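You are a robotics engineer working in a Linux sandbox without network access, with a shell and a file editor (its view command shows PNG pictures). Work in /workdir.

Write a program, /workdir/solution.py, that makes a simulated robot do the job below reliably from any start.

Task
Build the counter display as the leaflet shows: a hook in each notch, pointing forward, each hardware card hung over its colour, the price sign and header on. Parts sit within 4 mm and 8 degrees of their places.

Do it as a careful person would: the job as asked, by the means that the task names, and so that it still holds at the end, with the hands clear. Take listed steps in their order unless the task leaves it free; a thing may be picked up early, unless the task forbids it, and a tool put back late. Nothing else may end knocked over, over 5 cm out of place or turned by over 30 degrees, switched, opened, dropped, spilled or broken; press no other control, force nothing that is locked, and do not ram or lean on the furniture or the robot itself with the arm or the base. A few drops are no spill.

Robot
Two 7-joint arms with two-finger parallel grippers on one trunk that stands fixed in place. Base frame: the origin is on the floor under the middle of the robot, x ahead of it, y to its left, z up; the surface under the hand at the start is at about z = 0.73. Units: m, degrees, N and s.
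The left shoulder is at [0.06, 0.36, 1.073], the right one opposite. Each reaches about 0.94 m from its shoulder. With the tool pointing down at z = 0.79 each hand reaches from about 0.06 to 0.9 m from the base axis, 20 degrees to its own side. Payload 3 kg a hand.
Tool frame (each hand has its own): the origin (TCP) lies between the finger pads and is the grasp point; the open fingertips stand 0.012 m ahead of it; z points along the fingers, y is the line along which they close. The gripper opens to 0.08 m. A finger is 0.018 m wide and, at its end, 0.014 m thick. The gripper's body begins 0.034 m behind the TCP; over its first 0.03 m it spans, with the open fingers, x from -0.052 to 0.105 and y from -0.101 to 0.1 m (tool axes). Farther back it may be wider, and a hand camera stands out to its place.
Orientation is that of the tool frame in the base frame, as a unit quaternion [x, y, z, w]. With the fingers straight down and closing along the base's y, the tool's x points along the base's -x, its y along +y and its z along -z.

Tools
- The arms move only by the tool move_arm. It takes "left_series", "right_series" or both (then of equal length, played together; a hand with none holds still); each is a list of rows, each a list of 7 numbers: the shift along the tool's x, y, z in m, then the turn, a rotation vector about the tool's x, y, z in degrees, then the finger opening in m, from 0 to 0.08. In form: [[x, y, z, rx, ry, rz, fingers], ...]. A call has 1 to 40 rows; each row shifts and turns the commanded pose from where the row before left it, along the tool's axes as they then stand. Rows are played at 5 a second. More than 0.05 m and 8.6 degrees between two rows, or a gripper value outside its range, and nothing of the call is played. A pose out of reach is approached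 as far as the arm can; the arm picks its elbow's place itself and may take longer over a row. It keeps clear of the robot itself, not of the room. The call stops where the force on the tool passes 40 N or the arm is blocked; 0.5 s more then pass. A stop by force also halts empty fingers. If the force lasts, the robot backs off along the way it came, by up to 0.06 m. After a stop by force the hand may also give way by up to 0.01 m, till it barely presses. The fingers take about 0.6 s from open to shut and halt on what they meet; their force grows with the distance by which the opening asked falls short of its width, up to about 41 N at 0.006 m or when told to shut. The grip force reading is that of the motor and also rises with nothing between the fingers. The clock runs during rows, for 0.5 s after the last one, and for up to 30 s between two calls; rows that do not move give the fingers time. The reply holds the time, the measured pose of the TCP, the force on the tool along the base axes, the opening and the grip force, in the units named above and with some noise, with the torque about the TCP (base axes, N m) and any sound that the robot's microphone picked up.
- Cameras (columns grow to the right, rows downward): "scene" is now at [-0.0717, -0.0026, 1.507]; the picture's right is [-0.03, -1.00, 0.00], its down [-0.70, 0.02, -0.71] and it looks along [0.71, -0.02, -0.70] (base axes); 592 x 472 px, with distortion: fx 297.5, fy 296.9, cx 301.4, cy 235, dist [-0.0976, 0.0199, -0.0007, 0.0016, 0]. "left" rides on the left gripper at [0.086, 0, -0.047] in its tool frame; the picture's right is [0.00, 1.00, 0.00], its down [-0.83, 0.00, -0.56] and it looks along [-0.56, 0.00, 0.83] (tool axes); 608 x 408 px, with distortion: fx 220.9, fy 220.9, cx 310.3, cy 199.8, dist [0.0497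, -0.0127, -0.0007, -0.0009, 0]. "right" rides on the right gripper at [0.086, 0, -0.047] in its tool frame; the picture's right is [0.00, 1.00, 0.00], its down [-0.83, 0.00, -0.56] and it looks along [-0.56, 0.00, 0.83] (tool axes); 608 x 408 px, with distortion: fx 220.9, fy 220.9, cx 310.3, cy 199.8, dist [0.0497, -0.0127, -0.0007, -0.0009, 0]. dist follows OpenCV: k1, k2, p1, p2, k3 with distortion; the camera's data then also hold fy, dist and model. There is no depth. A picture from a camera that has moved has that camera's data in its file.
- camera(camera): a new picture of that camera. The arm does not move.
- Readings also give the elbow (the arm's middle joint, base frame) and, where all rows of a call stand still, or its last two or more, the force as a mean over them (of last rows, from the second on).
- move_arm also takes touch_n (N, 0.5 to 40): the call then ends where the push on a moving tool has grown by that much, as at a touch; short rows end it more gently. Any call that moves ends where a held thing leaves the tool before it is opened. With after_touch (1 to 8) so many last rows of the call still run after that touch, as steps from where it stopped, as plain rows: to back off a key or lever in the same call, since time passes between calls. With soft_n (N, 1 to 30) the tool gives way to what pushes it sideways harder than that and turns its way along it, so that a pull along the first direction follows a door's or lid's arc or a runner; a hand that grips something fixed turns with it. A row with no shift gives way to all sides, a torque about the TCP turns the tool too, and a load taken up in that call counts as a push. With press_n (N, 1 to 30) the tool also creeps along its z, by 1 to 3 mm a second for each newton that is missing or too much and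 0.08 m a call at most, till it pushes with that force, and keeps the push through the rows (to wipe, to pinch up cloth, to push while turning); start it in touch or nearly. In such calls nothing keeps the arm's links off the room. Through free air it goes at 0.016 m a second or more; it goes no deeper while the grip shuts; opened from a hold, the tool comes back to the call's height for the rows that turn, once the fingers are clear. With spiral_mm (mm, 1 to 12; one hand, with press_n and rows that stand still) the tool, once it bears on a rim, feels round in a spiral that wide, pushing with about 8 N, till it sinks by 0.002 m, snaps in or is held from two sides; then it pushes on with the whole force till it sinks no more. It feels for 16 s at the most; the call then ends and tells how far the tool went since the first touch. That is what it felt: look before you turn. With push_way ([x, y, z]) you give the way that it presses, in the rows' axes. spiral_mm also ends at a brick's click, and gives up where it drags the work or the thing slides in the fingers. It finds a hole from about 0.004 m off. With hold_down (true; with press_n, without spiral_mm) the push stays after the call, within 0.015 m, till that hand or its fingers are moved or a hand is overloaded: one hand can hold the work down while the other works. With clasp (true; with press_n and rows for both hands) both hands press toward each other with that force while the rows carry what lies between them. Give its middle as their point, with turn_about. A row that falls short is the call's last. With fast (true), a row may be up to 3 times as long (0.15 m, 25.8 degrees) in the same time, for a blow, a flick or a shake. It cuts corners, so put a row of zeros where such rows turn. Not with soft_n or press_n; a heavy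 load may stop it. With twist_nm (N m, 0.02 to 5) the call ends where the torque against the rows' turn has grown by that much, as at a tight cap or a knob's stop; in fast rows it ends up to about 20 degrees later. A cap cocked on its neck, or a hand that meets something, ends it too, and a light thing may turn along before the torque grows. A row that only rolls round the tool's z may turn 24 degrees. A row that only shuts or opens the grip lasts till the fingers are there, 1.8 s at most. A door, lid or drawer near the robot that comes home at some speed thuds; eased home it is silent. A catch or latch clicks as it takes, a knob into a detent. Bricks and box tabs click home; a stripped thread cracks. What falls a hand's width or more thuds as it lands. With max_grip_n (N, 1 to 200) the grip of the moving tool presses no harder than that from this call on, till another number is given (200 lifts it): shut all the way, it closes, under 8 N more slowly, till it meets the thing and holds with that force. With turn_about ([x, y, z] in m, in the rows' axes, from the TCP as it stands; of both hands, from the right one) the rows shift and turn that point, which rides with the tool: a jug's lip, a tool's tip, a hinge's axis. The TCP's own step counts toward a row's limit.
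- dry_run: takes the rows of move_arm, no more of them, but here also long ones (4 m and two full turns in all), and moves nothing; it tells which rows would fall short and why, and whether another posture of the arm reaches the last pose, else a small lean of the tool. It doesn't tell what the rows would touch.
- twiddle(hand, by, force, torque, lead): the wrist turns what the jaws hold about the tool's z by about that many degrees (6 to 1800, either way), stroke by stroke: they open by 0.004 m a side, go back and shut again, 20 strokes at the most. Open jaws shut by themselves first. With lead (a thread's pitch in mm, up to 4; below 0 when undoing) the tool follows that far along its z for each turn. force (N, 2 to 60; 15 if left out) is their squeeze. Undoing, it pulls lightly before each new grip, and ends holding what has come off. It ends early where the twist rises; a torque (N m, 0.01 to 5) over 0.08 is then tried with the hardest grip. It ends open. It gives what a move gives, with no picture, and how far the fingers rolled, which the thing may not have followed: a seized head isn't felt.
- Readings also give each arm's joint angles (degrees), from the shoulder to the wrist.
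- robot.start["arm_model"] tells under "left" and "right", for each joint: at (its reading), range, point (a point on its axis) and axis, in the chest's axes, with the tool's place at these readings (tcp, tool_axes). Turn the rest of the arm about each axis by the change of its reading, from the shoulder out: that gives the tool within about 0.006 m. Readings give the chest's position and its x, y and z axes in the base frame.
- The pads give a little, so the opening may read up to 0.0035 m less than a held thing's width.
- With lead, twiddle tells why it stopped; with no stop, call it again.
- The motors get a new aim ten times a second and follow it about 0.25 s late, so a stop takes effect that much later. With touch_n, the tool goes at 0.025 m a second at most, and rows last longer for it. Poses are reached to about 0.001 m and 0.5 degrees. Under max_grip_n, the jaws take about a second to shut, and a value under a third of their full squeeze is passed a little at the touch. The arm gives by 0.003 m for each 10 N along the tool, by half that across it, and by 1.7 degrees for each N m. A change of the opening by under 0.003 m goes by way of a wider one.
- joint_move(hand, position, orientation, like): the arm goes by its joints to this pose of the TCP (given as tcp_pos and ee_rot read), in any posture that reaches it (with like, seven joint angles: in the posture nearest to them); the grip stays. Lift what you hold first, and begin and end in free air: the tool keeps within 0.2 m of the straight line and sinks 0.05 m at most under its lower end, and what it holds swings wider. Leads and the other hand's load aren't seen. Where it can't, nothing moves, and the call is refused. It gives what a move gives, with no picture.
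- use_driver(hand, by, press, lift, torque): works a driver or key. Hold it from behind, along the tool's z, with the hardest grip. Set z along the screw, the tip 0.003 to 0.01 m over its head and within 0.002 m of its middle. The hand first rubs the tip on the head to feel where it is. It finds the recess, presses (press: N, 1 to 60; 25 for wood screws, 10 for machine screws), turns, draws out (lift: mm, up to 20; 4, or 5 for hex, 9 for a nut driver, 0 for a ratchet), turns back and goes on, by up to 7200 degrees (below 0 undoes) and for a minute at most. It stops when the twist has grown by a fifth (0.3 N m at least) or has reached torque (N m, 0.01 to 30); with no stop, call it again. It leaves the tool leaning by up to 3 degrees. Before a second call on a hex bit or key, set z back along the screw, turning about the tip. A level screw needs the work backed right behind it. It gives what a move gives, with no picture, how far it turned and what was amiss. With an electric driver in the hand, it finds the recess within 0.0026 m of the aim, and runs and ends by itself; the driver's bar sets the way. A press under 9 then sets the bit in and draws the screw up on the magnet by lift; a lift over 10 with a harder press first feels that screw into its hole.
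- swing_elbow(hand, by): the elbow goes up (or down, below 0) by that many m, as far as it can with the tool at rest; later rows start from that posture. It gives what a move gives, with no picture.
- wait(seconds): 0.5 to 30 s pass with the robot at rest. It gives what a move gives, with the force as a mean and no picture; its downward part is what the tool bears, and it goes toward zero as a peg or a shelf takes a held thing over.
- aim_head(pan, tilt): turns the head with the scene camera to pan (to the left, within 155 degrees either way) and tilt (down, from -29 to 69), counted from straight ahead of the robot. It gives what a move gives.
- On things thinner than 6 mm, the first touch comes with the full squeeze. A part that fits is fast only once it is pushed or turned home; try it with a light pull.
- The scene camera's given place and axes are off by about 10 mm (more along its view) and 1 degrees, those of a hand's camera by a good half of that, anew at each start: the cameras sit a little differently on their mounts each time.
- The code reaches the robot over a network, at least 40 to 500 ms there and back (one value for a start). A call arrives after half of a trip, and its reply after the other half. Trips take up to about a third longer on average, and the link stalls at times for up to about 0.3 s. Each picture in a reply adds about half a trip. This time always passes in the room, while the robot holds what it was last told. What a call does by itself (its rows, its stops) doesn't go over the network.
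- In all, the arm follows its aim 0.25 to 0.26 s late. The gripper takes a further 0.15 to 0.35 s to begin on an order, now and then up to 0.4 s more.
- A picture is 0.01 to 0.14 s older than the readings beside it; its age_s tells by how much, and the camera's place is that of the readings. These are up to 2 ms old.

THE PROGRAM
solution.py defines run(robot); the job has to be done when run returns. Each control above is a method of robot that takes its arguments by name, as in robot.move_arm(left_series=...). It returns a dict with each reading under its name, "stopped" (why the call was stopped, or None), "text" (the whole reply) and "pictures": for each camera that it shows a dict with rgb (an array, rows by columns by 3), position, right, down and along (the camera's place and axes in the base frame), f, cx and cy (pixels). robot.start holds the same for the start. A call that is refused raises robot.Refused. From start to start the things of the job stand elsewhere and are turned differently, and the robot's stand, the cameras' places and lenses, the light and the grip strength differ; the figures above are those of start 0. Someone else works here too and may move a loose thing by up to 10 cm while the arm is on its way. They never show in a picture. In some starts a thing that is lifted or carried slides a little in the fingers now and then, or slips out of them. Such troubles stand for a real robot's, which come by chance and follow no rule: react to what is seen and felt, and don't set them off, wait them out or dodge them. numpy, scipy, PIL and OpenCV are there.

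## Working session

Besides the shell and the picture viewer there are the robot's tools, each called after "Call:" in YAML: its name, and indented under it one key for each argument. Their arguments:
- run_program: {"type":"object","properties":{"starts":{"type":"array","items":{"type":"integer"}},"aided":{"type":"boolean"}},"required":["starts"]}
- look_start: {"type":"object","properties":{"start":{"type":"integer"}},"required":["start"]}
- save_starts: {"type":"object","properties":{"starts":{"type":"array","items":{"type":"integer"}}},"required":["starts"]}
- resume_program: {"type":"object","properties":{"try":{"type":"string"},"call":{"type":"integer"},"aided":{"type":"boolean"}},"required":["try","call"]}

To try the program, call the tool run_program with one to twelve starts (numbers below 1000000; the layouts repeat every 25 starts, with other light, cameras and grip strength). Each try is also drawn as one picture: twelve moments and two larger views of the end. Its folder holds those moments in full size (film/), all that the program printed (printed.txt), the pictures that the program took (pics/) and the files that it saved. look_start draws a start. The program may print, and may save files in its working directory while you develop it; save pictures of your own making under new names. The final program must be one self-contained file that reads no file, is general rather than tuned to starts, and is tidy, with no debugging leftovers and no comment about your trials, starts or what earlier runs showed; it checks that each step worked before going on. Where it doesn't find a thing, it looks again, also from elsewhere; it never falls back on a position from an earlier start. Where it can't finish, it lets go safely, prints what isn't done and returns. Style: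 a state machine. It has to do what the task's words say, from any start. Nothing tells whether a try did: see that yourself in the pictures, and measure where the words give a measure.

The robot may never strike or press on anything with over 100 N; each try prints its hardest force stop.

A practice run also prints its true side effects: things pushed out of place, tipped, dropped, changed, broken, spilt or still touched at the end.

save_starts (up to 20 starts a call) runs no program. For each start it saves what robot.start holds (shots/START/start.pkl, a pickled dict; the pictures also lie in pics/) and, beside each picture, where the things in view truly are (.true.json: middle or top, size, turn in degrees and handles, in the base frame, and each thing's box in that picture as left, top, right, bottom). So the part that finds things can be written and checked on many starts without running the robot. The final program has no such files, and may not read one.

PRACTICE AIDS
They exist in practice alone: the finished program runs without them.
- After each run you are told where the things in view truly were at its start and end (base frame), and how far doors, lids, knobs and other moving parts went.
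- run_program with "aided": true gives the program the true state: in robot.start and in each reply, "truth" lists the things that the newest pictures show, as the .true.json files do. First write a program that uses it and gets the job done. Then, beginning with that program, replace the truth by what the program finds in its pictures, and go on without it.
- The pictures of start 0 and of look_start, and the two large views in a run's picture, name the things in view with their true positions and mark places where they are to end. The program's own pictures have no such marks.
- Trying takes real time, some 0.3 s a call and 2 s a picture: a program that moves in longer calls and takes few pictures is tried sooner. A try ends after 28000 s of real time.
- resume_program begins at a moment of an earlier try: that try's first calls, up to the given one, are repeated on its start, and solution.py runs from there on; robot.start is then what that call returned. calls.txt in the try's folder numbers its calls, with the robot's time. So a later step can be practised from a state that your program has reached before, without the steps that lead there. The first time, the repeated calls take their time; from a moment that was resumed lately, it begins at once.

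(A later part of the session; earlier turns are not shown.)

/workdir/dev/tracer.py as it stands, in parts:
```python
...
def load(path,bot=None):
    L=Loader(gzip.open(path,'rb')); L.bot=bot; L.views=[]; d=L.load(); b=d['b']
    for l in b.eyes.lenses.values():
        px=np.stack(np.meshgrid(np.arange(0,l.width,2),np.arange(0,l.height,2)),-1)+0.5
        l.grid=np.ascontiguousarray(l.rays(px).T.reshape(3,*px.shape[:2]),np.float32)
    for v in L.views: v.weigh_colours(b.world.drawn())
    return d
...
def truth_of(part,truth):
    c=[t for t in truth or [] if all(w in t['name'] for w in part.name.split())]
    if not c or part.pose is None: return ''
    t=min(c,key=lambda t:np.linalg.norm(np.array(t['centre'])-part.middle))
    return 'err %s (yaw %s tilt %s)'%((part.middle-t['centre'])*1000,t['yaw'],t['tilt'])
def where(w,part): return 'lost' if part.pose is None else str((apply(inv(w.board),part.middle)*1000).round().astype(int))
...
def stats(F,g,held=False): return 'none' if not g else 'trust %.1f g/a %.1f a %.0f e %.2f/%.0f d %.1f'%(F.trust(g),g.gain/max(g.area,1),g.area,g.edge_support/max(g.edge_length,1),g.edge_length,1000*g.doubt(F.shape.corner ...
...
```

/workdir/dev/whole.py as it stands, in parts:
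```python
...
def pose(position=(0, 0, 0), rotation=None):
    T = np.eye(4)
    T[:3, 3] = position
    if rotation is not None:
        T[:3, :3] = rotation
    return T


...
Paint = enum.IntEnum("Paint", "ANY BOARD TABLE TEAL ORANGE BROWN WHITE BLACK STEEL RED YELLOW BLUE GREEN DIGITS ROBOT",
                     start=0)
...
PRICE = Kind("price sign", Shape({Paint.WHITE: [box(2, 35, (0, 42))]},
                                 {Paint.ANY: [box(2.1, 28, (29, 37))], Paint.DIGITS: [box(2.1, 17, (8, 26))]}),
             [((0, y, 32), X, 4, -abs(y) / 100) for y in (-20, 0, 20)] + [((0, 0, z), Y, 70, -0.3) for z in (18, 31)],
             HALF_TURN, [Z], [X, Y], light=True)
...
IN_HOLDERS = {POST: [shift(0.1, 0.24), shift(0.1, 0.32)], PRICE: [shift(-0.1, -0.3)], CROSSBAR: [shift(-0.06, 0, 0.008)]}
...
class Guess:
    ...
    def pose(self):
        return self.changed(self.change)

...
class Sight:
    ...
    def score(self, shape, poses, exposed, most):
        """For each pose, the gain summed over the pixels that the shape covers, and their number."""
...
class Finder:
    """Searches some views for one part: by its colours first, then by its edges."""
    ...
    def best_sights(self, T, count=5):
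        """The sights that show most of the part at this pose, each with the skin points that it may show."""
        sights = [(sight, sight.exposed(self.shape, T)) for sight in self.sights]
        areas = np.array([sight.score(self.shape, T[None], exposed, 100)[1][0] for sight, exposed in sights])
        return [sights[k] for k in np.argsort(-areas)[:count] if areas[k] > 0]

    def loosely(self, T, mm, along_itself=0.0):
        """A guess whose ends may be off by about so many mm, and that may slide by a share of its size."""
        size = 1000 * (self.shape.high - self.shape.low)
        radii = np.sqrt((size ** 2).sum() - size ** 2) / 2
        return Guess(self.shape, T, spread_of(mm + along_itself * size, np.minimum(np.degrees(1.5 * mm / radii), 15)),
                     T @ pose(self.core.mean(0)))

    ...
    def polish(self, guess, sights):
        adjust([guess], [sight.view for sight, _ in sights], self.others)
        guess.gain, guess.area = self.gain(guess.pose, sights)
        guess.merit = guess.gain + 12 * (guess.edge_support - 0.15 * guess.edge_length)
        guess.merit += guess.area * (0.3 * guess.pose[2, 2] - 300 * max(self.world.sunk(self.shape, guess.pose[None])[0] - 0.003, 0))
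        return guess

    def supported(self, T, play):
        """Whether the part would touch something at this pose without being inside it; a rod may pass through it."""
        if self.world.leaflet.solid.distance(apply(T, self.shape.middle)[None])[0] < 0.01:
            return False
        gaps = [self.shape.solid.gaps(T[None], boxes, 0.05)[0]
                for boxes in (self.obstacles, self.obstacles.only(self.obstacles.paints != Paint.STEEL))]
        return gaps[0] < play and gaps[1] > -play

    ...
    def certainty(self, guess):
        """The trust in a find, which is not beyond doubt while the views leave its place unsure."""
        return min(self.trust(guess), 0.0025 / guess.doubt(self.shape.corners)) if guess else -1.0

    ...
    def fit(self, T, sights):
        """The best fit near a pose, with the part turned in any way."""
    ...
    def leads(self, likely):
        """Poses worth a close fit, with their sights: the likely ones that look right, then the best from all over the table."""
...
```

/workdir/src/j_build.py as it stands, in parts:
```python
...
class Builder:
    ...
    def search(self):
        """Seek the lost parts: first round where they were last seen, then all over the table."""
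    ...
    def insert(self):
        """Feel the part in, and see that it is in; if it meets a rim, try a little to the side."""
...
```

View /tmp/m175.png

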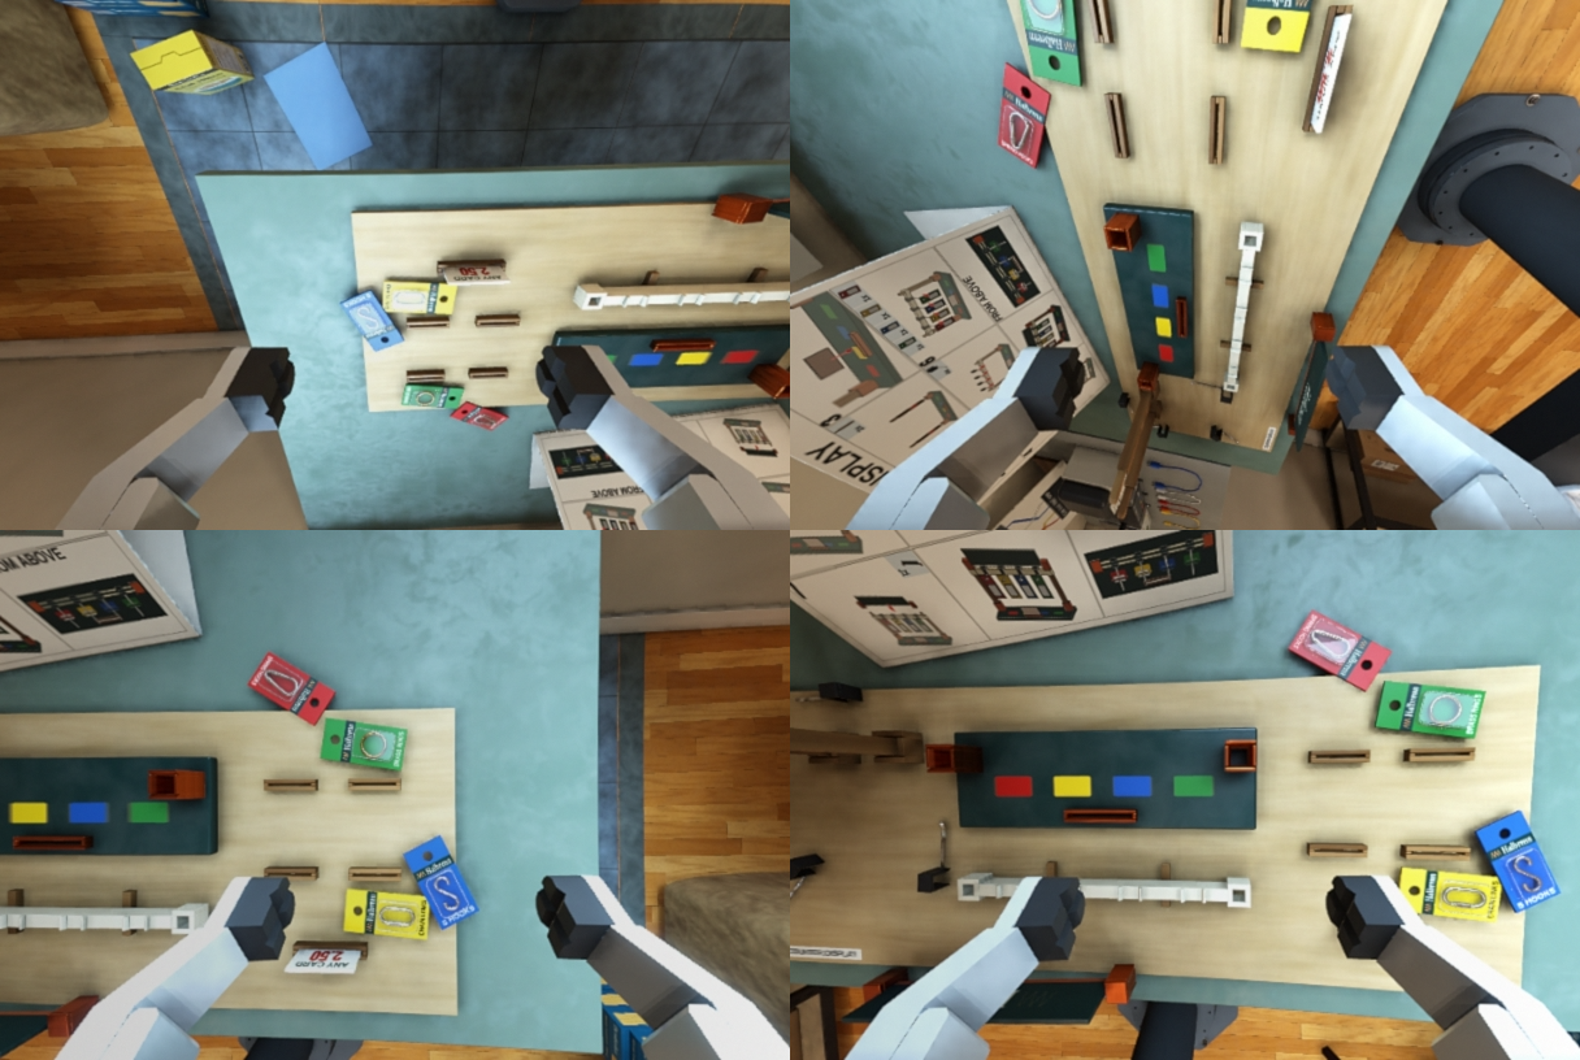

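```bash
cd /workdir; ls dev; ls runs/027_start175 | grep -v case; cat dev/tracer.py | head -150
```

```text
__pycache__
ba.py
c1.py
c2.py
c3.py
c4.py
cal.pkl
col.pkl
col2.py
common.py
cv.py
cv2v.py
data.py
dr1.py
e1.py
ed.py
ends.py
ends2.py
ev.py
exp1.py
exp2.py
explib.py
f1.py
f2.py
f3.py
f4.py
f5.py
f6.py
f7.py
fake.py
fp.py
h1.py
hc.py
hd.py
he.py
he005.pkl
hist.py
hs.py
hslide.py
jm.pkl
jm1.py
k1.py
k2.py
k3.py
kin0.py
lay0.pkl
lay1.pkl
lay10.pkl
lay11.pkl
lay13.pkl
lay16.pkl
lay19.pkl
lay2.pkl
lay21.pkl
lay23.pkl
lay3.pkl
lay4.pkl
lay5.pkl
lay6.pkl
lay8.pkl
leaf.py
leaf2.py
m0.py
m1.py
m2.pkl
m2.py
m3.py
mock.py
mont.py
o1.py
o2.py
opts.json
p1.py
p2.py
p3.py
pads.pkl
ps.py
s1.py
s2.py
show.py
sm.sh
sn.py
sv.py
sv2.py
sv3.py
sv4.py
sv5.py
t53.py
t_d2.py
t_dbg.py
t_fall.py
t_far.py
t_far2.py
t_far3.py
t_far4.py
t_far5.py
t_far6.py
t_ik.py
t_kit.py
t_plan.py
t_price.py
t_route.py
t_route2.py
t_st.py
t_st2.py
t_st3.py
t_state.py
t_turn.py
t_why.py
tracer.py
tt.py
variant.txt
viz.py
whole.py
x_lean.py
x_price.py
calls.txt
film
film.png
img
moves.txt
pics
printed.txt
solution.py
state0000_survey.pk
state0061_choose.pk
state0061_search.pk
state0061_survey.pk
state0093_choose.pk
state0093_search.pk
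state0093_survey.pk
state0123_choose.pk
state0123_search.pk
state0123_survey.pk
state0153_choose.pk
state0153_search.pk
state0153_survey.pk
state0183_approach.pk
state0183_choose.pk
state0186_approach.pk
state0186_choose.pk
state0190_grip.pk
state0196_lift.pk
state0201_carry.pk
state0201_route.pk
state0205_rake.pk
state0212_carry.pk
state0212_route.pk
state0218_carry.pk
state0218_route.pk
state0221_set_down.pk
state0223_release.pk
state0225_verify.pk
state0226_choose.pk
state0226_search.pk
state0232_approach.pk
state0232_choose.pk
state0236_grip.pk
whole_used.py
"""Dev wrapper: logs states, fits and truth; dumps cases and checkpoints."""
import os
for k in ('OMP_NUM_THREADS','OPENBLAS_NUM_THREADS'): os.environ[k]='1'
import sys,time,pickle,re,gzip,traceback,resource,shutil
import whole as W
from whole import *
cv2.setNumThreads(1)
np.set_printoptions(precision=1,suppress=True,linewidth=200)
U=np.array([1000]*3+[57.3]*3)
class Bot:
    def __init__(s,robot): s.r=robot; s.start=robot.start; s.Refused=robot.Refused; s.calls=0; s.cpu=0; s.now=robot.start['t']; s.pics=0; s.truth=None; s.t=0; s.out=open('moves.txt','w'); os.makedirs('img',exist_ok=True)
    def __getattr__(s,name):
        if name.startswith('__'): raise AttributeError(name)
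        def call(**k):
            s.calls+=1; cpu=time.process_time()-getattr(s,'cpu',0); t0=getattr(s,'now',0)
            try:
                r=getattr(s.r,name)(**k); s.cpu=time.process_time(); s.now=r.get('t',t0)
                if name=='joint_move':
                    dq=np.abs(np.array(B.rig.readings[k['hand']+'_joint angles'])-k['like']).max(); ex=r['t']-t0-min(cpu,30)-0.85-0.0225*dq
                    if ex>2.6: print('   ! slow joint_move #%d dq %.0f extra %.1f cpu %.1f w %.0f'%(s.calls,dq,ex,cpu,1000*r[k['hand']+'_grip_width']),flush=True)
            except s.Refused as e:
                print('   REFUSED',s.calls,name,str(e)[:120],file=s.out,flush=True); raise
            if name=='camera':
                s.pics+=1; s.truth=(r.get('truth') or [])+([t for t in s.truth or [] if t not in (r.get('truth') or [])] if getattr(s,'last',-9)==s.calls-1 else []); s.last=s.calls
                for c,p in r['pictures'].items():
                    p['tag']=(s.calls,c); cv2.imwrite('img/%04d_%s.png'%p['tag'],np.ascontiguousarray(p['rgb'][...,2::-1]),[cv2.IMWRITE_PNG_COMPRESSION,1])
            else:
                s.t=r['t']; h=k.get('hand') or ('left' if 'left_series' in k else 'right')
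                snd=[l for l in r['text'].split('\n') if 'heard' in l.lower()]
                rows=k.get(h+'_series')
                print(s.calls,'t%.0f'%s.t,name,h,len(rows) if rows else '',np.array(r[h+'_tcp_pos'])*1000,'F',r[h+'_ft_force'],r[h+'_ft_torque'],'w %.1f'%(1000*r[h+'_grip_width']),(r['stopped'] or '')[:70],snd or '',file=s.out,flush=True)
                if snd or r['stopped'] and 'changed by as much' not in r['stopped']: print('   ! call',s.calls,name,(r['stopped'] or '')[:100],snd,flush=True)
            return r
        return call
BOT=None; Part.rakings=0; Site.catch=None
import json
OPT=json.load(open('/workdir/dev/opts.json'))
_view=View.__init__
def view_init(s,picture,*a,**k): _view(s,picture,*a,**k); s.tag=picture.get('tag')
View.__init__=view_init
def view_state(s): return dict(png=cv2.imencode('.png',s.rgb,[cv2.IMWRITE_PNG_COMPRESSION,1])[1] if KEEP else None,given=s.given,lens=s.lens,blockers=s.blockers,play=s.play,tag=s.tag,dir=getattr(s,'dir',os.getcwd()),balance=getattr(s,'balance',None))
KEEP=False
class Saver(pickle.Pickler):
    def persistent_id(s,o):
        if isinstance(o,Bot): return ('bot',)
        if isinstance(o,Kind) and o.name!='leaflet': return ('kind',o.name)
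        if isinstance(o,Shape):
            for n,sh in SHAPES.items():
                if sh is o: return ('shape',n)
            return ('card',int(o.opaque.paints[0]))
        if isinstance(o,View): return ('view',view_state(o))
        if isinstance(o,np.ndarray) and o.dtype==np.float32 and o.ndim==3 and o.size>1e5: return ('grid',)
        if isinstance(o,dict) and 'pictures' in o: return ('dict',{k:v for k,v in o.items() if k!='pictures'})
KINDS={k.name:k for k in (POST,PRICE,CROSSBAR,HEADER,HOOK,CARD)}
SHAPES={**{n:k.shape for n,k in KINDS.items()},'plinth':PLINTH,'leaflet':LEAFLET}
import functools
cards=functools.cache(lambda c:card_shape(Paint(c)))
def picture_of(st):
    return cv2.imread('%s/img/%04d_%s.png'%(st['dir'],*st['tag']))[...,::-1]
class Loader(pickle.Unpickler):
    bot=None
    def persistent_load(s,p):
        if p[0]=='bot': return s.bot
        if p[0]=='kind': return KINDS[p[1]]
        if p[0]=='shape': return SHAPES[p[1]]
        if p[0]=='card': return cards(p[1])
        if p[0]=='grid': return None
        if p[0]=='dict': return p[1]
        st=p[1]; v=View.__new__(View); v.rgb=np.ascontiguousarray(picture_of(st)); v.given,v.lens,v.blockers,v.tag,v.dir=st['given'],st['lens'],st['blockers'],st['tag'],st['dir']
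        v.tone=cv2.GaussianBlur((np.float32(v.rgb)/255)**1.6,(0,0),0.5); v.costs=None; v.play=st.get('play',1.0); v.blockers.paints[v.blockers.paints==0]=Paint.ROBOT; s.views.append(v); return v
def load(path,bot=None):
    L=Loader(gzip.open(path,'rb')); L.bot=bot; L.views=[]; d=L.load(); b=d['b']
    for l in b.eyes.lenses.values():
        px=np.stack(np.meshgrid(np.arange(0,l.width,2),np.arange(0,l.height,2)),-1)+0.5
        l.grid=np.ascontiguousarray(l.rays(px).T.reshape(3,*px.shape[:2]),np.float32)
    for v in L.views: v.weigh_colours(b.world.drawn())
    return d
def save(name,**d):
    with gzip.open(name,'wb',1) as f: Saver(f).dump(dict(b=B,truth=BOT.truth,**d))
def truth_of(part,truth):
    c=[t for t in truth or [] if all(w in t['name'] for w in part.name.split())]
    if not c or part.pose is None: return ''
    t=min(c,key=lambda t:np.linalg.norm(np.array(t['centre'])-part.middle))
    return 'err %s (yaw %s tilt %s)'%((part.middle-t['centre'])*1000,t['yaw'],t['tilt'])
def where(w,part): return 'lost' if part.pose is None else str((apply(inv(w.board),part.middle)*1000).round().astype(int))
def lean(T):
    z=T[:3,2]; return 'tilt %.0f az %.0f cam %+.1f'%(np.degrees(np.arccos(-z[2])),np.degrees(np.arctan2(z[1],z[0])),T[2,0])
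def wrap(cls,name,after,before=None):
    f=getattr(cls,name)
    def g(s,*a,**k):
        pre=before and before(s,*a,**k); r=f(s,*a,**k); after(s,r,pre,*a,**k); return r
    g.__name__=name; setattr(cls,name,g)
def stats(F,g,held=False): return 'none' if not g else 'trust %.1f g/a %.1f a %.0f e %.2f/%.0f d %.1f'%(F.trust(g),g.gain/max(g.area,1),g.area,g.edge_support/max(g.edge_length,1),g.edge_length,1000*g.doubt(F.shape.corners))
def install():
    def pre_follow(F,*poses):
        if len(F.sights)<=6: save('case%04d_follow_%s.pk'%(BOT.calls,F.part.name.replace(' ','_')),part=F.part,views=[s.view for s in F.sights],poses=poses)
    def post_follow(F,g,pre,*poses):
        if not g: print('    follow',F.part.name,'not in sight'); return
        T=F.part.pose; F.part.pose=g.pose; m=F.part.miss(T)
        if len(F.sights)<=3 or F.trust(g)<1 or m[0]>0.0015: print('    follow #%d'%BOT.calls,F.part.name,'%dv'%len(F.sights),stats(F,g),'moved %.1f %.1f'%(m[0]*1000,m[1]),truth_of(F.part,BOT.truth),flush=True)
        F.part.pose=T
    wrap(Finder,'follow',post_follow,pre_follow)
    def pre_hand(F,tool,grip): save('case%04d_hand_%s.pk'%(BOT.calls,F.part.name.replace(' ','_')),part=F.part,views=[s.view for s in F.sights],tool=tool,grip=grip)
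    def post_hand(F,g,pre,tool,grip):
        T=F.part.pose; F.part.pose=g.pose
        print('    hand #%d'%BOT.calls,'%dv'%len(F.sights),stats(F,g,True),'slid',untwist(inv(tool)@g.pose@inv(T)@tool)*U,truth_of(F.part,BOT.truth),flush=True); F.part.pose=T
    wrap(Finder,'in_hand',post_hand,pre_hand)
    def post_search(F,g,pre,seeds=()):
        T=F.part.pose; F.part.pose=g and g.pose
        if not g or F.trust(g)<1.2 or B.surveys>1 or B.leg: print('    search',F.part.name,len(F.sights),'views',stats(F,g),where(F.world,F.part),truth_of(F.part,BOT.truth),flush=True)
        F.part.pose=T
    wrap(Finder,'search',post_search)
    def post_gauge(E,r,pre,place,guesses):
        for part in guesses:
            S=E.world.seat(place); M=pose(part.shape.middle)
            print('    gauge %dv seat'%len(E.views),untwist(inv(E.world.board@place.home)@S)*U,'part-seat',untwist(inv(S@M)@part.like(S)@M)*U,'d %.1f'%(1000*guesses[part].doubt(part.shape.corners)),truth_of(part,BOT.truth),flush=True)
    wrap(Eyes,'gauge',post_gauge)
    def post_watch(E,r,pre,arm,site,room):
        if arm.other.parked_now(): print('    NO OBSERVER',flush=True); return
        v=(arm.other.pose@E.mounts[arm.other])[:3,3]-arm.load.middle
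        print('    observer dist %.0f elev %.0f az %.0f along-y %.2f'%(1000*np.linalg.norm(v),90-angle(v,Z),np.degrees(np.arctan2(v[1],v[0])),abs(unit(v)@arm.pose[:3,1])),flush=True)
    wrap(Eyes,'watch',post_watch)
    def errand(S,r,pre,place): B._due=place.name; r or print('NO ERRAND for',place.name,flush=True)
    wrap(Strategy,'errand',errand)
    def state(name):
        f=getattr(Builder,name)
        def g(b):
            save('state%04d_%s.pk'%(BOT.calls,name),state=name)
            if b.troubles>=OPT['troubles'] or os.path.exists('/workdir/dev/STOP') or time.time()-T0>OPT['seconds']: print('ABORT'); return State.DONE
            if name not in('choose','lift','release','route','grip','align','insert'): print('  %s #%d t=%.0f'%(name,BOT.calls,BOT.t),flush=True)
            drop=OPT.get('drop',{}).get(os.getcwd().split('start')[-1])
            rake=OPT.get('rake',{}).get(os.getcwd().split('start')[-1])
            if name=='choose' and rake and not b.world.lost() and getattr(b,'_raked',0)<len(rake):
                b._raked=getattr(b,'_raked',0)+1; b._due='test'; b.searches=b.routes=b.nudges=0; b.strategy.slack=0.0
                for p in sorted((p for p in b.world.loose() if p.kind.name==rake[b._raked-1]),key=lambda p:-p.middle[0]):
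                    e=first_of([functools.partial(b.strategy.rake,p)])
                    if e: b.plan,b.leg=e; b._key=None; print('TEST RAKE',p.name,where(b.world,p),b.leg.arm.side,lean(b.leg.destination.pose@b.leg.grip.poses[0]),b.leg.destination.way[0]*1000,flush=True); return State.APPROACH
            if name=='rake': d=b.leg.destination; print('  RAKE',d.catch.name,where(b.world,d.catch),'stroke',d.way[0]*1000,flush=True)
            if drop and name==drop[3] and drop[0]==b.part.kind.name and not getattr(b,'_dropped',0) and b.place and sum(bool(p.part) for p in b.world.places if p.kind is b.part.kind)>=drop[4]:
                b._dropped=1; a=b.arm; m=b.part.middle; ax=b.part.pose[:3,1]*np.sign(b.part.pose[1,1]); print('TEST DROP',flush=True)
                a.glide(moved(a.aim,np.array(drop[2])/1000)); m=b.part.middle; a.glide(pose(m)@turn(ax,drop[1])@pose(-m)@a.aim); a.glide(a.aim,opening=0.06); a.note_slip()
            r=f(b); w=b.world
            if name=='survey': print('  board',w.board[:3,3]*1000,'; '.join(p.name+where(w,p) for p in w.parts),flush=True)
            if name in('choose','route') and r in(State.APPROACH,State.CARRY):
                l=b.leg; d=l.destination; key=(d.place,tuple(d.pose[:2,3].round(3)))
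                if name=='choose' or key!=b._key:
                    print('%s %s %s%s w%.0f%s %s (%s) -> %s (%s) real %.0f cpu %.0f'%('LEG' if name=='choose' else '  RE-ROUTE',b._due+':',l.part.name,where(w,l.part),l.grip.widths[0]*1000,'' if l.grip.firm[0] else '~' if np.allclose(l.grip.takes,l.grip.poses) else '~~',l.arm.side,lean(l.part.pose@l.grip.takes[0]),d.place.name if d.place else (apply(inv(w.board)@d.pose,l.part.shape.middle)*1000).round(),lean(d.pose@l.grip.poses[0]),time.time()-T0,time.process_time()),flush=True)
                b._key=key
            return r
        g.__name__=name; setattr(Builder,name,g)
```

```bash
cd /workdir; cat src/d_kit.py
```

```text
# ---------------------------------------------------------------- the hand and the kit (sizes in mm)

FINGER_SPARE, PAD_GIVE, GRAZE = 0.004, 0.0037, 3e-4
STANDOFF = 0.06
PAD = np.array([(x, 0, z) for x in np.linspace(-8, 8, 13) for z in np.linspace(-5, 11, 13)]) / 1000
HAND_BODY = boxes_of(box(19, 101, (-50, -35)), box(24, 103, (-105, -46)), box((-53, -20), 20, (-80, -36)),
                     box((76, 114), 17, (-84, -42)), box((20, 95), 10, (-108, -70)), box(44, 100, (-150, -104)),
                     paint=Paint.ROBOT)


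def finger_boxes(opening):
    steps = (((0, 14.6), (-6, 12.5)), ((5, 20), (-14, -1)), ((9, 26), (-26, -11)), ((10, 27), (-42, -20)))
    return boxes_of(*[box(9 + (z[1] < -5), side * (500 * opening + np.array(y)), z) for side in (-1, 1) for y, z in steps],
                    paint=Paint.ROBOT)


def hand_boxes(opening, sweep=0.0, margin=0.0):
    """Fingers, palm and wrist in the tool frame, drawn back by `sweep`; `margin` pads all but the fingers."""
    hand = finger_boxes(opening) + HAND_BODY.grown(margin)
    return Boxes(moved(hand.poses, -Z * sweep / 2), hand.halves + Z * sweep / 2, hand.paints)


class Grips:
    """Ways to hold a part, one row for each.

    poses, widths: the tool in the part's frame and the width held, with the fingers shut
    takes, spans: the same for the open fingers, before the part has turned into line with them
    points: where the part is pinched; merits: how well
    firm: whether it is held well enough to be fitted in its place
    margins: the room that is asked for round the body of the hand
    """

    def __init__(self, **columns):
        vars(self).update(columns)

    def __len__(self):
        return len(self.widths)

    def __add__(self, other):
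        return Grips(**{name: np.concatenate([column, vars(other)[name]]) for name, column in vars(self).items()})

    def only(self, which):
        return Grips(**{name: column[which] for name, column in vars(self).items()})

    def but(self, **columns):
        return Grips(**{**vars(self), **columns})

    def taking(self):
        return self.but(poses=self.takes, widths=self.spans)

    def turned(self, axes, degrees):
        """The turns about these axes through the points at which the part is pinched."""
        about = np.radians(degrees) * np.broadcast_to(axes, self.points.shape)
        return twist(np.c_[self.points, about]) @ twist(np.c_[-self.points, 0 * about])

    def gaps(self, T, obstacles, most, sweep=STANDOFF):
        """Room that the open hand has on its way to or from each grip on a part at T."""
        room = np.zeros(len(self))
        for width, margin in set(zip(self.widths, self.margins)):
            these = (self.widths == width) & (self.margins == margin)
            hand = hand_boxes(min(width + 2 * FINGER_SPARE, 0.08), sweep, margin)
            room[these] = hand.gaps(T @ self.poses[these], obstacles, most)
        return room


class Kind:
    """A kind of part.

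    holds: (point, closing axis, width, merit) of the places where the fingers may take it
    twins: the motions that leave it looking the same
    stable, shaky: those of its axes that may point up; it is set aside only with a stable one up
    rockers: the axes about which it may be set down a little tipped, as it rocks back by itself
    light: whether the slightest pinch holds it firmly enough
    """

    def __init__(self, name, shape, holds, twins, stable, shaky, rockers=(), light=False):
        self.name, self.shape, self.holds, self.light = name, shape, holds, light
        self.twins = [np.eye(4)] + twins
        self.rests = np.array([self.resting(up) for up in (*stable, *shaky)])
        ups = sorted({tuple(np.round(twin[:3, :3] @ up)) for up in stable for twin in self.twins})
        self.stable = [self.resting(np.array(up)) for up in ups]
        self.tipped = [(self.resting(np.array(up)), self.resting(np.array(up), turn(axis, degrees)))
                       for up in ups for axis in rockers for degrees in (-18, 18)]

    def resting(self, up, tip=np.eye(4)):
        """Its pose on a level surface, with its middle over the origin."""
        T = inv(pose(self.shape.middle) @ tip @ frame(0, up, np.eye(3)[np.abs(up).argmin()]))
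        return moved(T, -Z * apply(T, self.shape.corners)[:, 2].min())

    def pinch(self, poses, width):
        """For each tool pose in the part's frame: how well the pads hold it, whether at all, and whether firmly."""
        touched = np.einsum("nij,pj->npi", poses[:, :3, :3], PAD + Y * (width / 2 - 0.001)) + poses[:, None, :3, 3]
        touched = (self.shape.solid.distance(touched.reshape(-1, 3)) < 0).reshape(len(poses), -1)
        count = touched.sum(1)
        centre = touched @ PAD / np.maximum(count, 1)[:, None]
        spread = np.sqrt(np.maximum(touched @ (PAD ** 2).sum(1) / np.maximum(count, 1) - (centre ** 2).sum(1), 0))
        bite = np.where(touched, 0.012 - PAD[:, 2], 0).max(1)
        return (spread / 0.006 + np.minimum(bite, 0.012) / 0.012, count >= 3,
                (count >= 4) & (spread > 0.002) & (bite > 0.003))

    def grips(self):
        found = []
        for point, axis, width, merit in self.holds:
            point, width = np.array(point) / 1000, width / 1000
            facing = frame(point, np.roll(axis, 1), np.roll(axis, 2))
            poses = np.array([facing @ turn(Y, degrees) @ shift(z=depth) for degrees in range(0, 360, 15)
                              for depth in np.arange(-20.8, 2, 1.2) / 1000])
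            merits, held, firm = self.pinch(poses, width)
            free = held & (hand_boxes(width + 0.001, 0, 0.004).gaps(poses, self.shape.solid, 0.001) > GRAZE)
            found += [(poses[k] @ turn(Z, roll), width, merit + merits[k], point, firm[k] and merit > -1 or self.light)
                      for k in np.flatnonzero(free) for roll in (0, 180)]
        poses, widths, merits, points, firm = map(np.array, zip(*found))
        grips = Grips(poses=poses, widths=widths, takes=poses, spans=widths, merits=merits, points=points, firm=firm,
                      margins=np.full(len(poses), 0.004))
        return grips.only(grips.gaps(np.eye(4), self.shape.solid, 0.001) > GRAZE)


def polygon(corners):
    return list(zip(corners, np.roll(corners, 1, 0)))


def card_shape(colour):
    turns = np.radians(np.arange(0, 360, 30))
    lines = []
    for x in (-1.15, 1.15):
        lines += polygon(np.c_[np.full(len(turns), x), 5.3 * np.cos(turns), HOLE_Z + 5.3 * np.sin(turns)])
        lines += [((x, -23, z), (x, 23, z)) for z in (14, 23)]
    return Shape({colour: [box(1, 23, 46)]},
                 {Paint.TEAL: [box(1.1, 23, (14, 23))],
                  Paint.ANY: [box(1.1, 4.5, (HOLE_Z - 4.5, HOLE_Z + 4.5)), box(1.1, 11, (-30, 6))]},
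                 lines, clear=[box(7, 15.5, (-34.2, 10.2))])


HALF_TURN = [turn(Z, 180)]
POST_Y = (-150, 150)
NOTCH_Y = (-102, -34, 34, 102)
PATCHES = {Paint.RED: 102, Paint.YELLOW: 34, Paint.BLUE: -34, Paint.GREEN: -102}
PATCH_X, PLINTH_TOP, SOCKET_X, SLOT_X = 55, 16, 85, 23
SHOULDER, BAR_HEIGHT, HOLE_Z, CARD_X = 150, 20, 32, 48

POST = Kind("post", Shape({Paint.BROWN: [box(9, 9, (0, SHOULDER)), box(6, 6, (SHOULDER, 187)), box(4.7, 4.7, (187, 190))]}),
            [((0, 0, z), axis, 18, -abs(z - 95) / 300) for z in (25, 70, 100, 130) for axis in (X, Y)]
            + [((0, 0, 172), axis, 12, -0.4) for axis in (X, Y)],
            [turn(Z, degrees) for degrees in (90, 180, 270)], [X], [Z])

PRICE = Kind("price sign", Shape({Paint.WHITE: [box(2, 35, (0, 42))]},
                                 {Paint.ANY: [box(2.1, 28, (29, 37))], Paint.DIGITS: [box(2.1, 17, (8, 26))]}),
             [((0, y, 32), X, 4, -abs(y) / 100) for y in (-20, 0, 20)] + [((0, 0, z), Y, 70, -0.3) for z in (18, 31)],
             HALF_TURN, [Z], [X, Y], light=True)

CROSSBAR = Kind("crossbar", Shape({Paint.WHITE: [box(7, 138, (0, BAR_HEIGHT))]
                                   + [wall for y in POST_Y for wall in tube(0, y, (12, 12), (6.5, 6.5), (0, BAR_HEIGHT))]
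                                   + [box(7, (y + s * 10, y + s * 13), (BAR_HEIGHT, 24)) for y in NOTCH_Y for s in (-1, 1)]}),
                [((0, y, 11), X, 14, -abs(y) / 250) for y in (-118, -68, -34, 0, 34, 68, 118)]
                + [((0, y, 11), X, 24, -0.8) for y in POST_Y]
                + [((0, y, 10), Z, 20, -0.2 - abs(y) / 250) for y in (-68, 0, 68)]
                + [((x, y, z), Y, 24, -2) for x in (-14, 14) for y in POST_Y for z in (5, 15)],
                HALF_TURN, [Z, X], [-Z])

HEADER = Kind("header", Shape({Paint.TEAL: [box(3, 138, (17, 66))],
                               Paint.ORANGE: [box(12, (y - 12, y + 12), (0, 30)) for y in POST_Y]}),
              [((0, y, 54), X, 6, -abs(y) / 250) for y in (-110, -70, -35, 0, 35, 70, 110)]
              + [((0, y, 41.5), Z, 49, -0.2 - abs(y) / 250) for y in (-70, 0, 70)]
              + [((x, y, z), Y, 24, -1.5) for x in (-9, 9) for y in POST_Y for z in (15, 24)],
              HALF_TURN, [Z], [X])

HOOK = Kind("hook", Shape({Paint.BLACK: [box(10.5, 8, (21, 24)), box((7.6, 10.5), 8, (0, 21)), box((-10.5, -7.6), 8, (0, 21))]},
                          rods=[((-10.5, 0, 3.3), (-59, 0, 3.3), 1.6), ((-59, 0, 3.3), (-68, 0, 8.8), 1.6)],
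                          spacing=0.002),
            [((0, 0, 17), Y, 16, 0), ((0, 0, 15), X, 21, 0)] + [((0, y, 17), X, 21, -1) for y in (-4, 4)]
            + [((x, 0, 12), Z, 24, -1.5) for x in (-8, 8)]
            + [((x, 0, 3.3), axis, 3.2, -2) for x in (-26, -45) for axis in (Y, Z)],
            [], [Z, Y, -Y], [-Z, -X], [X])

CARD = Kind("card", card_shape(Paint.ANY),
            [((0, 0, z), Y, 46, 0) for z in (-34, -14, 6)] + [((0, 0, 32), Y, 46, -1)] + [((x, 0, -12), Y, 31, 0) for x in (-4, 4)]
            + [((x, y, -12), Z, 44.4, -0.1) for x in (-4, 4) for y in (-8, 8)],
            HALF_TURN, [X], [Z, -Z, Y], [Y, Z])

PLINTH = Shape({Paint.TEAL: [box((7.5, 116.5), 169.5, (0, PLINTH_TOP))],
                Paint.ORANGE: [wall for y in POST_Y for wall in tube(SOCKET_X, y, (14.3, 14.3), (11.3, 11.3), (PLINTH_TOP, 52))]
                + tube(SLOT_X, 0, (6.6, 40), (2.8, 36.5), (PLINTH_TOP, 24.6))},
               {colour: [box((PATCH_X - 11, PATCH_X + 11), (y - 21, y + 21), (PLINTH_TOP, PLINTH_TOP + 1))]
                for colour, y in PATCHES.items()},
               [line for y in PATCHES.values() for line in polygon([(PATCH_X + 11 * a, y + 21 * b, PLINTH_TOP + 1.01)
                                                                    for a, b in ((-1, -1), (1, -1), (1, 1), (-1, 1))])],
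               spacing=0.004)

BOARD = Shape({Paint.BOARD: [box(170, 440, (-10, 0))]}, {Paint.WHITE: [box((-165, -150), (320, 431), (0, 0.1))]}, spacing=0.01)
HOLDERS = boxes_of(*[wall for y in (240, 320) for wall in tube(100, y, (17.7, 17.7), (11, 11), (0, 22.4))],
                   *[box((x - 5.5, x + 5.5), (y - 29, y + 29), (0, 10.5)) for x in (-12, 84) for y in (-255, -345)],
                   *tube(-100, -300, (6, 41), (3, 37), (0, 10.3)),
                   *[box((-85, -35), (y - 5, y + 5), (0, 8)) for y in (-68, 68)], paint=Paint.BROWN)
IN_HOLDERS = {POST: [shift(0.1, 0.24), shift(0.1, 0.32)], PRICE: [shift(-0.1, -0.3)], CROSSBAR: [shift(-0.06, 0, 0.008)]}
TABLE = boxes_of(box((-210, 550), 600, (-60, -10)), paint=Paint.TABLE)
STAND = [box((3, 45), 210, (25, 220)), box((45, 100), 210, (55, 140))]
LEAFLET = Shape({Paint.WHITE: [box((0, 3), 210, (0, 297))]}, {Paint.WHITE: STAND}, clear=STAND, spacing=0.01)
LEAFLET_LEAN = 30
TABLE_HEIGHT, TOLERANCE = 0.73, (0.004, 8)
ROBOT_STAND = boxes_of(box((-300, 190), 600, (0, 790)))
EASY_REACH = boxes_of(box((-210, 130), 520, 2000))
UNSEEN_TABLE = boxes_of(box((450, 1400), 900, (0, 950)), box((900, 1400), 900, (0, 1010)))
UNSEEN_PART = boxes_of(box((-210, 280), 600, (0, 80)))
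UNSEEN_THINGS = boxes_of(box((-110, 190), 400, (0, 195)), box(200, 470, (0, 80)), box((230, 450), 430, (0, 270)))
```

```bash
cd /workdir; cat > dev/t175.py <<'E'
import sys; sys.path.insert(0,'/workdir/dev')
import tracer as T
from tracer import *
d=load(sys.argv[1]); b=d['b']; w=b.world
print(len(b.eyes.views))
price=[p for p in w.parts if p.kind is PRICE][0]
views=b.eyes.views
price.pose=None
F=Finder(w,price,views)
for T0,sights in F.leads([w.board@H for H in IN_HOLDERS[PRICE]]):
    g=F.fit(T0,sights); price.pose=g.pose
    print(where(w,price),stats(F,g),'cert',F.certainty(g),'supp',F.supported(g.pose,0.006),truth_of(price,d['truth']), g.pose[2,:3]); price.pose=None
T0=w.board@IN_HOLDERS[PRICE][0]
s=F.best_sights(T0); g=F.polish(F.loosely(T0,3),s); price.pose=g.pose; print('holder',where(w,price),stats(F,g),g.pose[2,:3])
for sight,ex in s: print(sight.view.tag, sight.score(F.shape,g.pose[None],ex,2000))
price.pose=None
red=[p for p in w.parts if p.colour==Paint.RED][0]
F=Finder(w,red,views); g=F.search(); red.pose=g and g.pose; print('red',where(w,red),stats(F,g))
E
cd dev; time python t175.py ../runs/027_start175/state0061_choose.pk
```

```text
20
[-100 -300   21] trust 0.5 g/a 0.5 a 4157 e 0.61/860 d 0.5 cert 0.5048783006198732 supp True err [0.7 0.4 1.1] (yaw -90.0 tilt 0) [-0.  0.  1.]
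[ 202 -242    9] trust -0.3 g/a 1.7 a 9346 e 0.31/1230 d 0.6 cert -0.3369124238828326 supp True err [302.7  58.3 -10.5] (yaw -90.0 tilt 0) [ 0.9 -0.5  0.1]
[ 204 -243    5] trust 0.2 g/a 1.6 a 10945 e 0.39/1304 d 0.7 cert 0.16673364944473876 supp True err [305.1  56.5 -15.2] (yaw -90.0 tilt 0) [ 0.9 -0.2  0.3]
[-100 -300   21] trust 0.5 g/a 0.5 a 4158 e 0.61/860 d 0.5 cert 0.5058964529470698 supp True err [0.7 0.3 1.1] (yaw -90.0 tilt 0) [-0.  0.  1.]
[ 195 -252    2] trust 0.3 g/a 1.2 a 16128 e 0.41/1531 d 0.4 cert 0.2550542032399444 supp True err [295.8  48.2 -17.7] (yaw -90.0 tilt 0) [ 1. -0. -0.]
holder [-100 -300   21] trust 0.8 g/a 0.5 a 4144 e 0.66/777 d 0.8 [-0.  0.  1.]
(26, 'right') (array([1902.]), array([913.2]))
(29, 'right') (array([2111.9]), array([905.]))
(36, 'right') (array([-1497.2]), array([882.9]))
(55, 'right') (array([727.6]), array([725.8]))
(24, 'right') (array([-1145.5]), array([706.8]))
red [ 195 -254    0] trust 2.9 g/a 3.0 a 20232 e 0.74/2374 d 0.4
real	0m8.670s
user	0m8.293s
sys	0m0.270s
```

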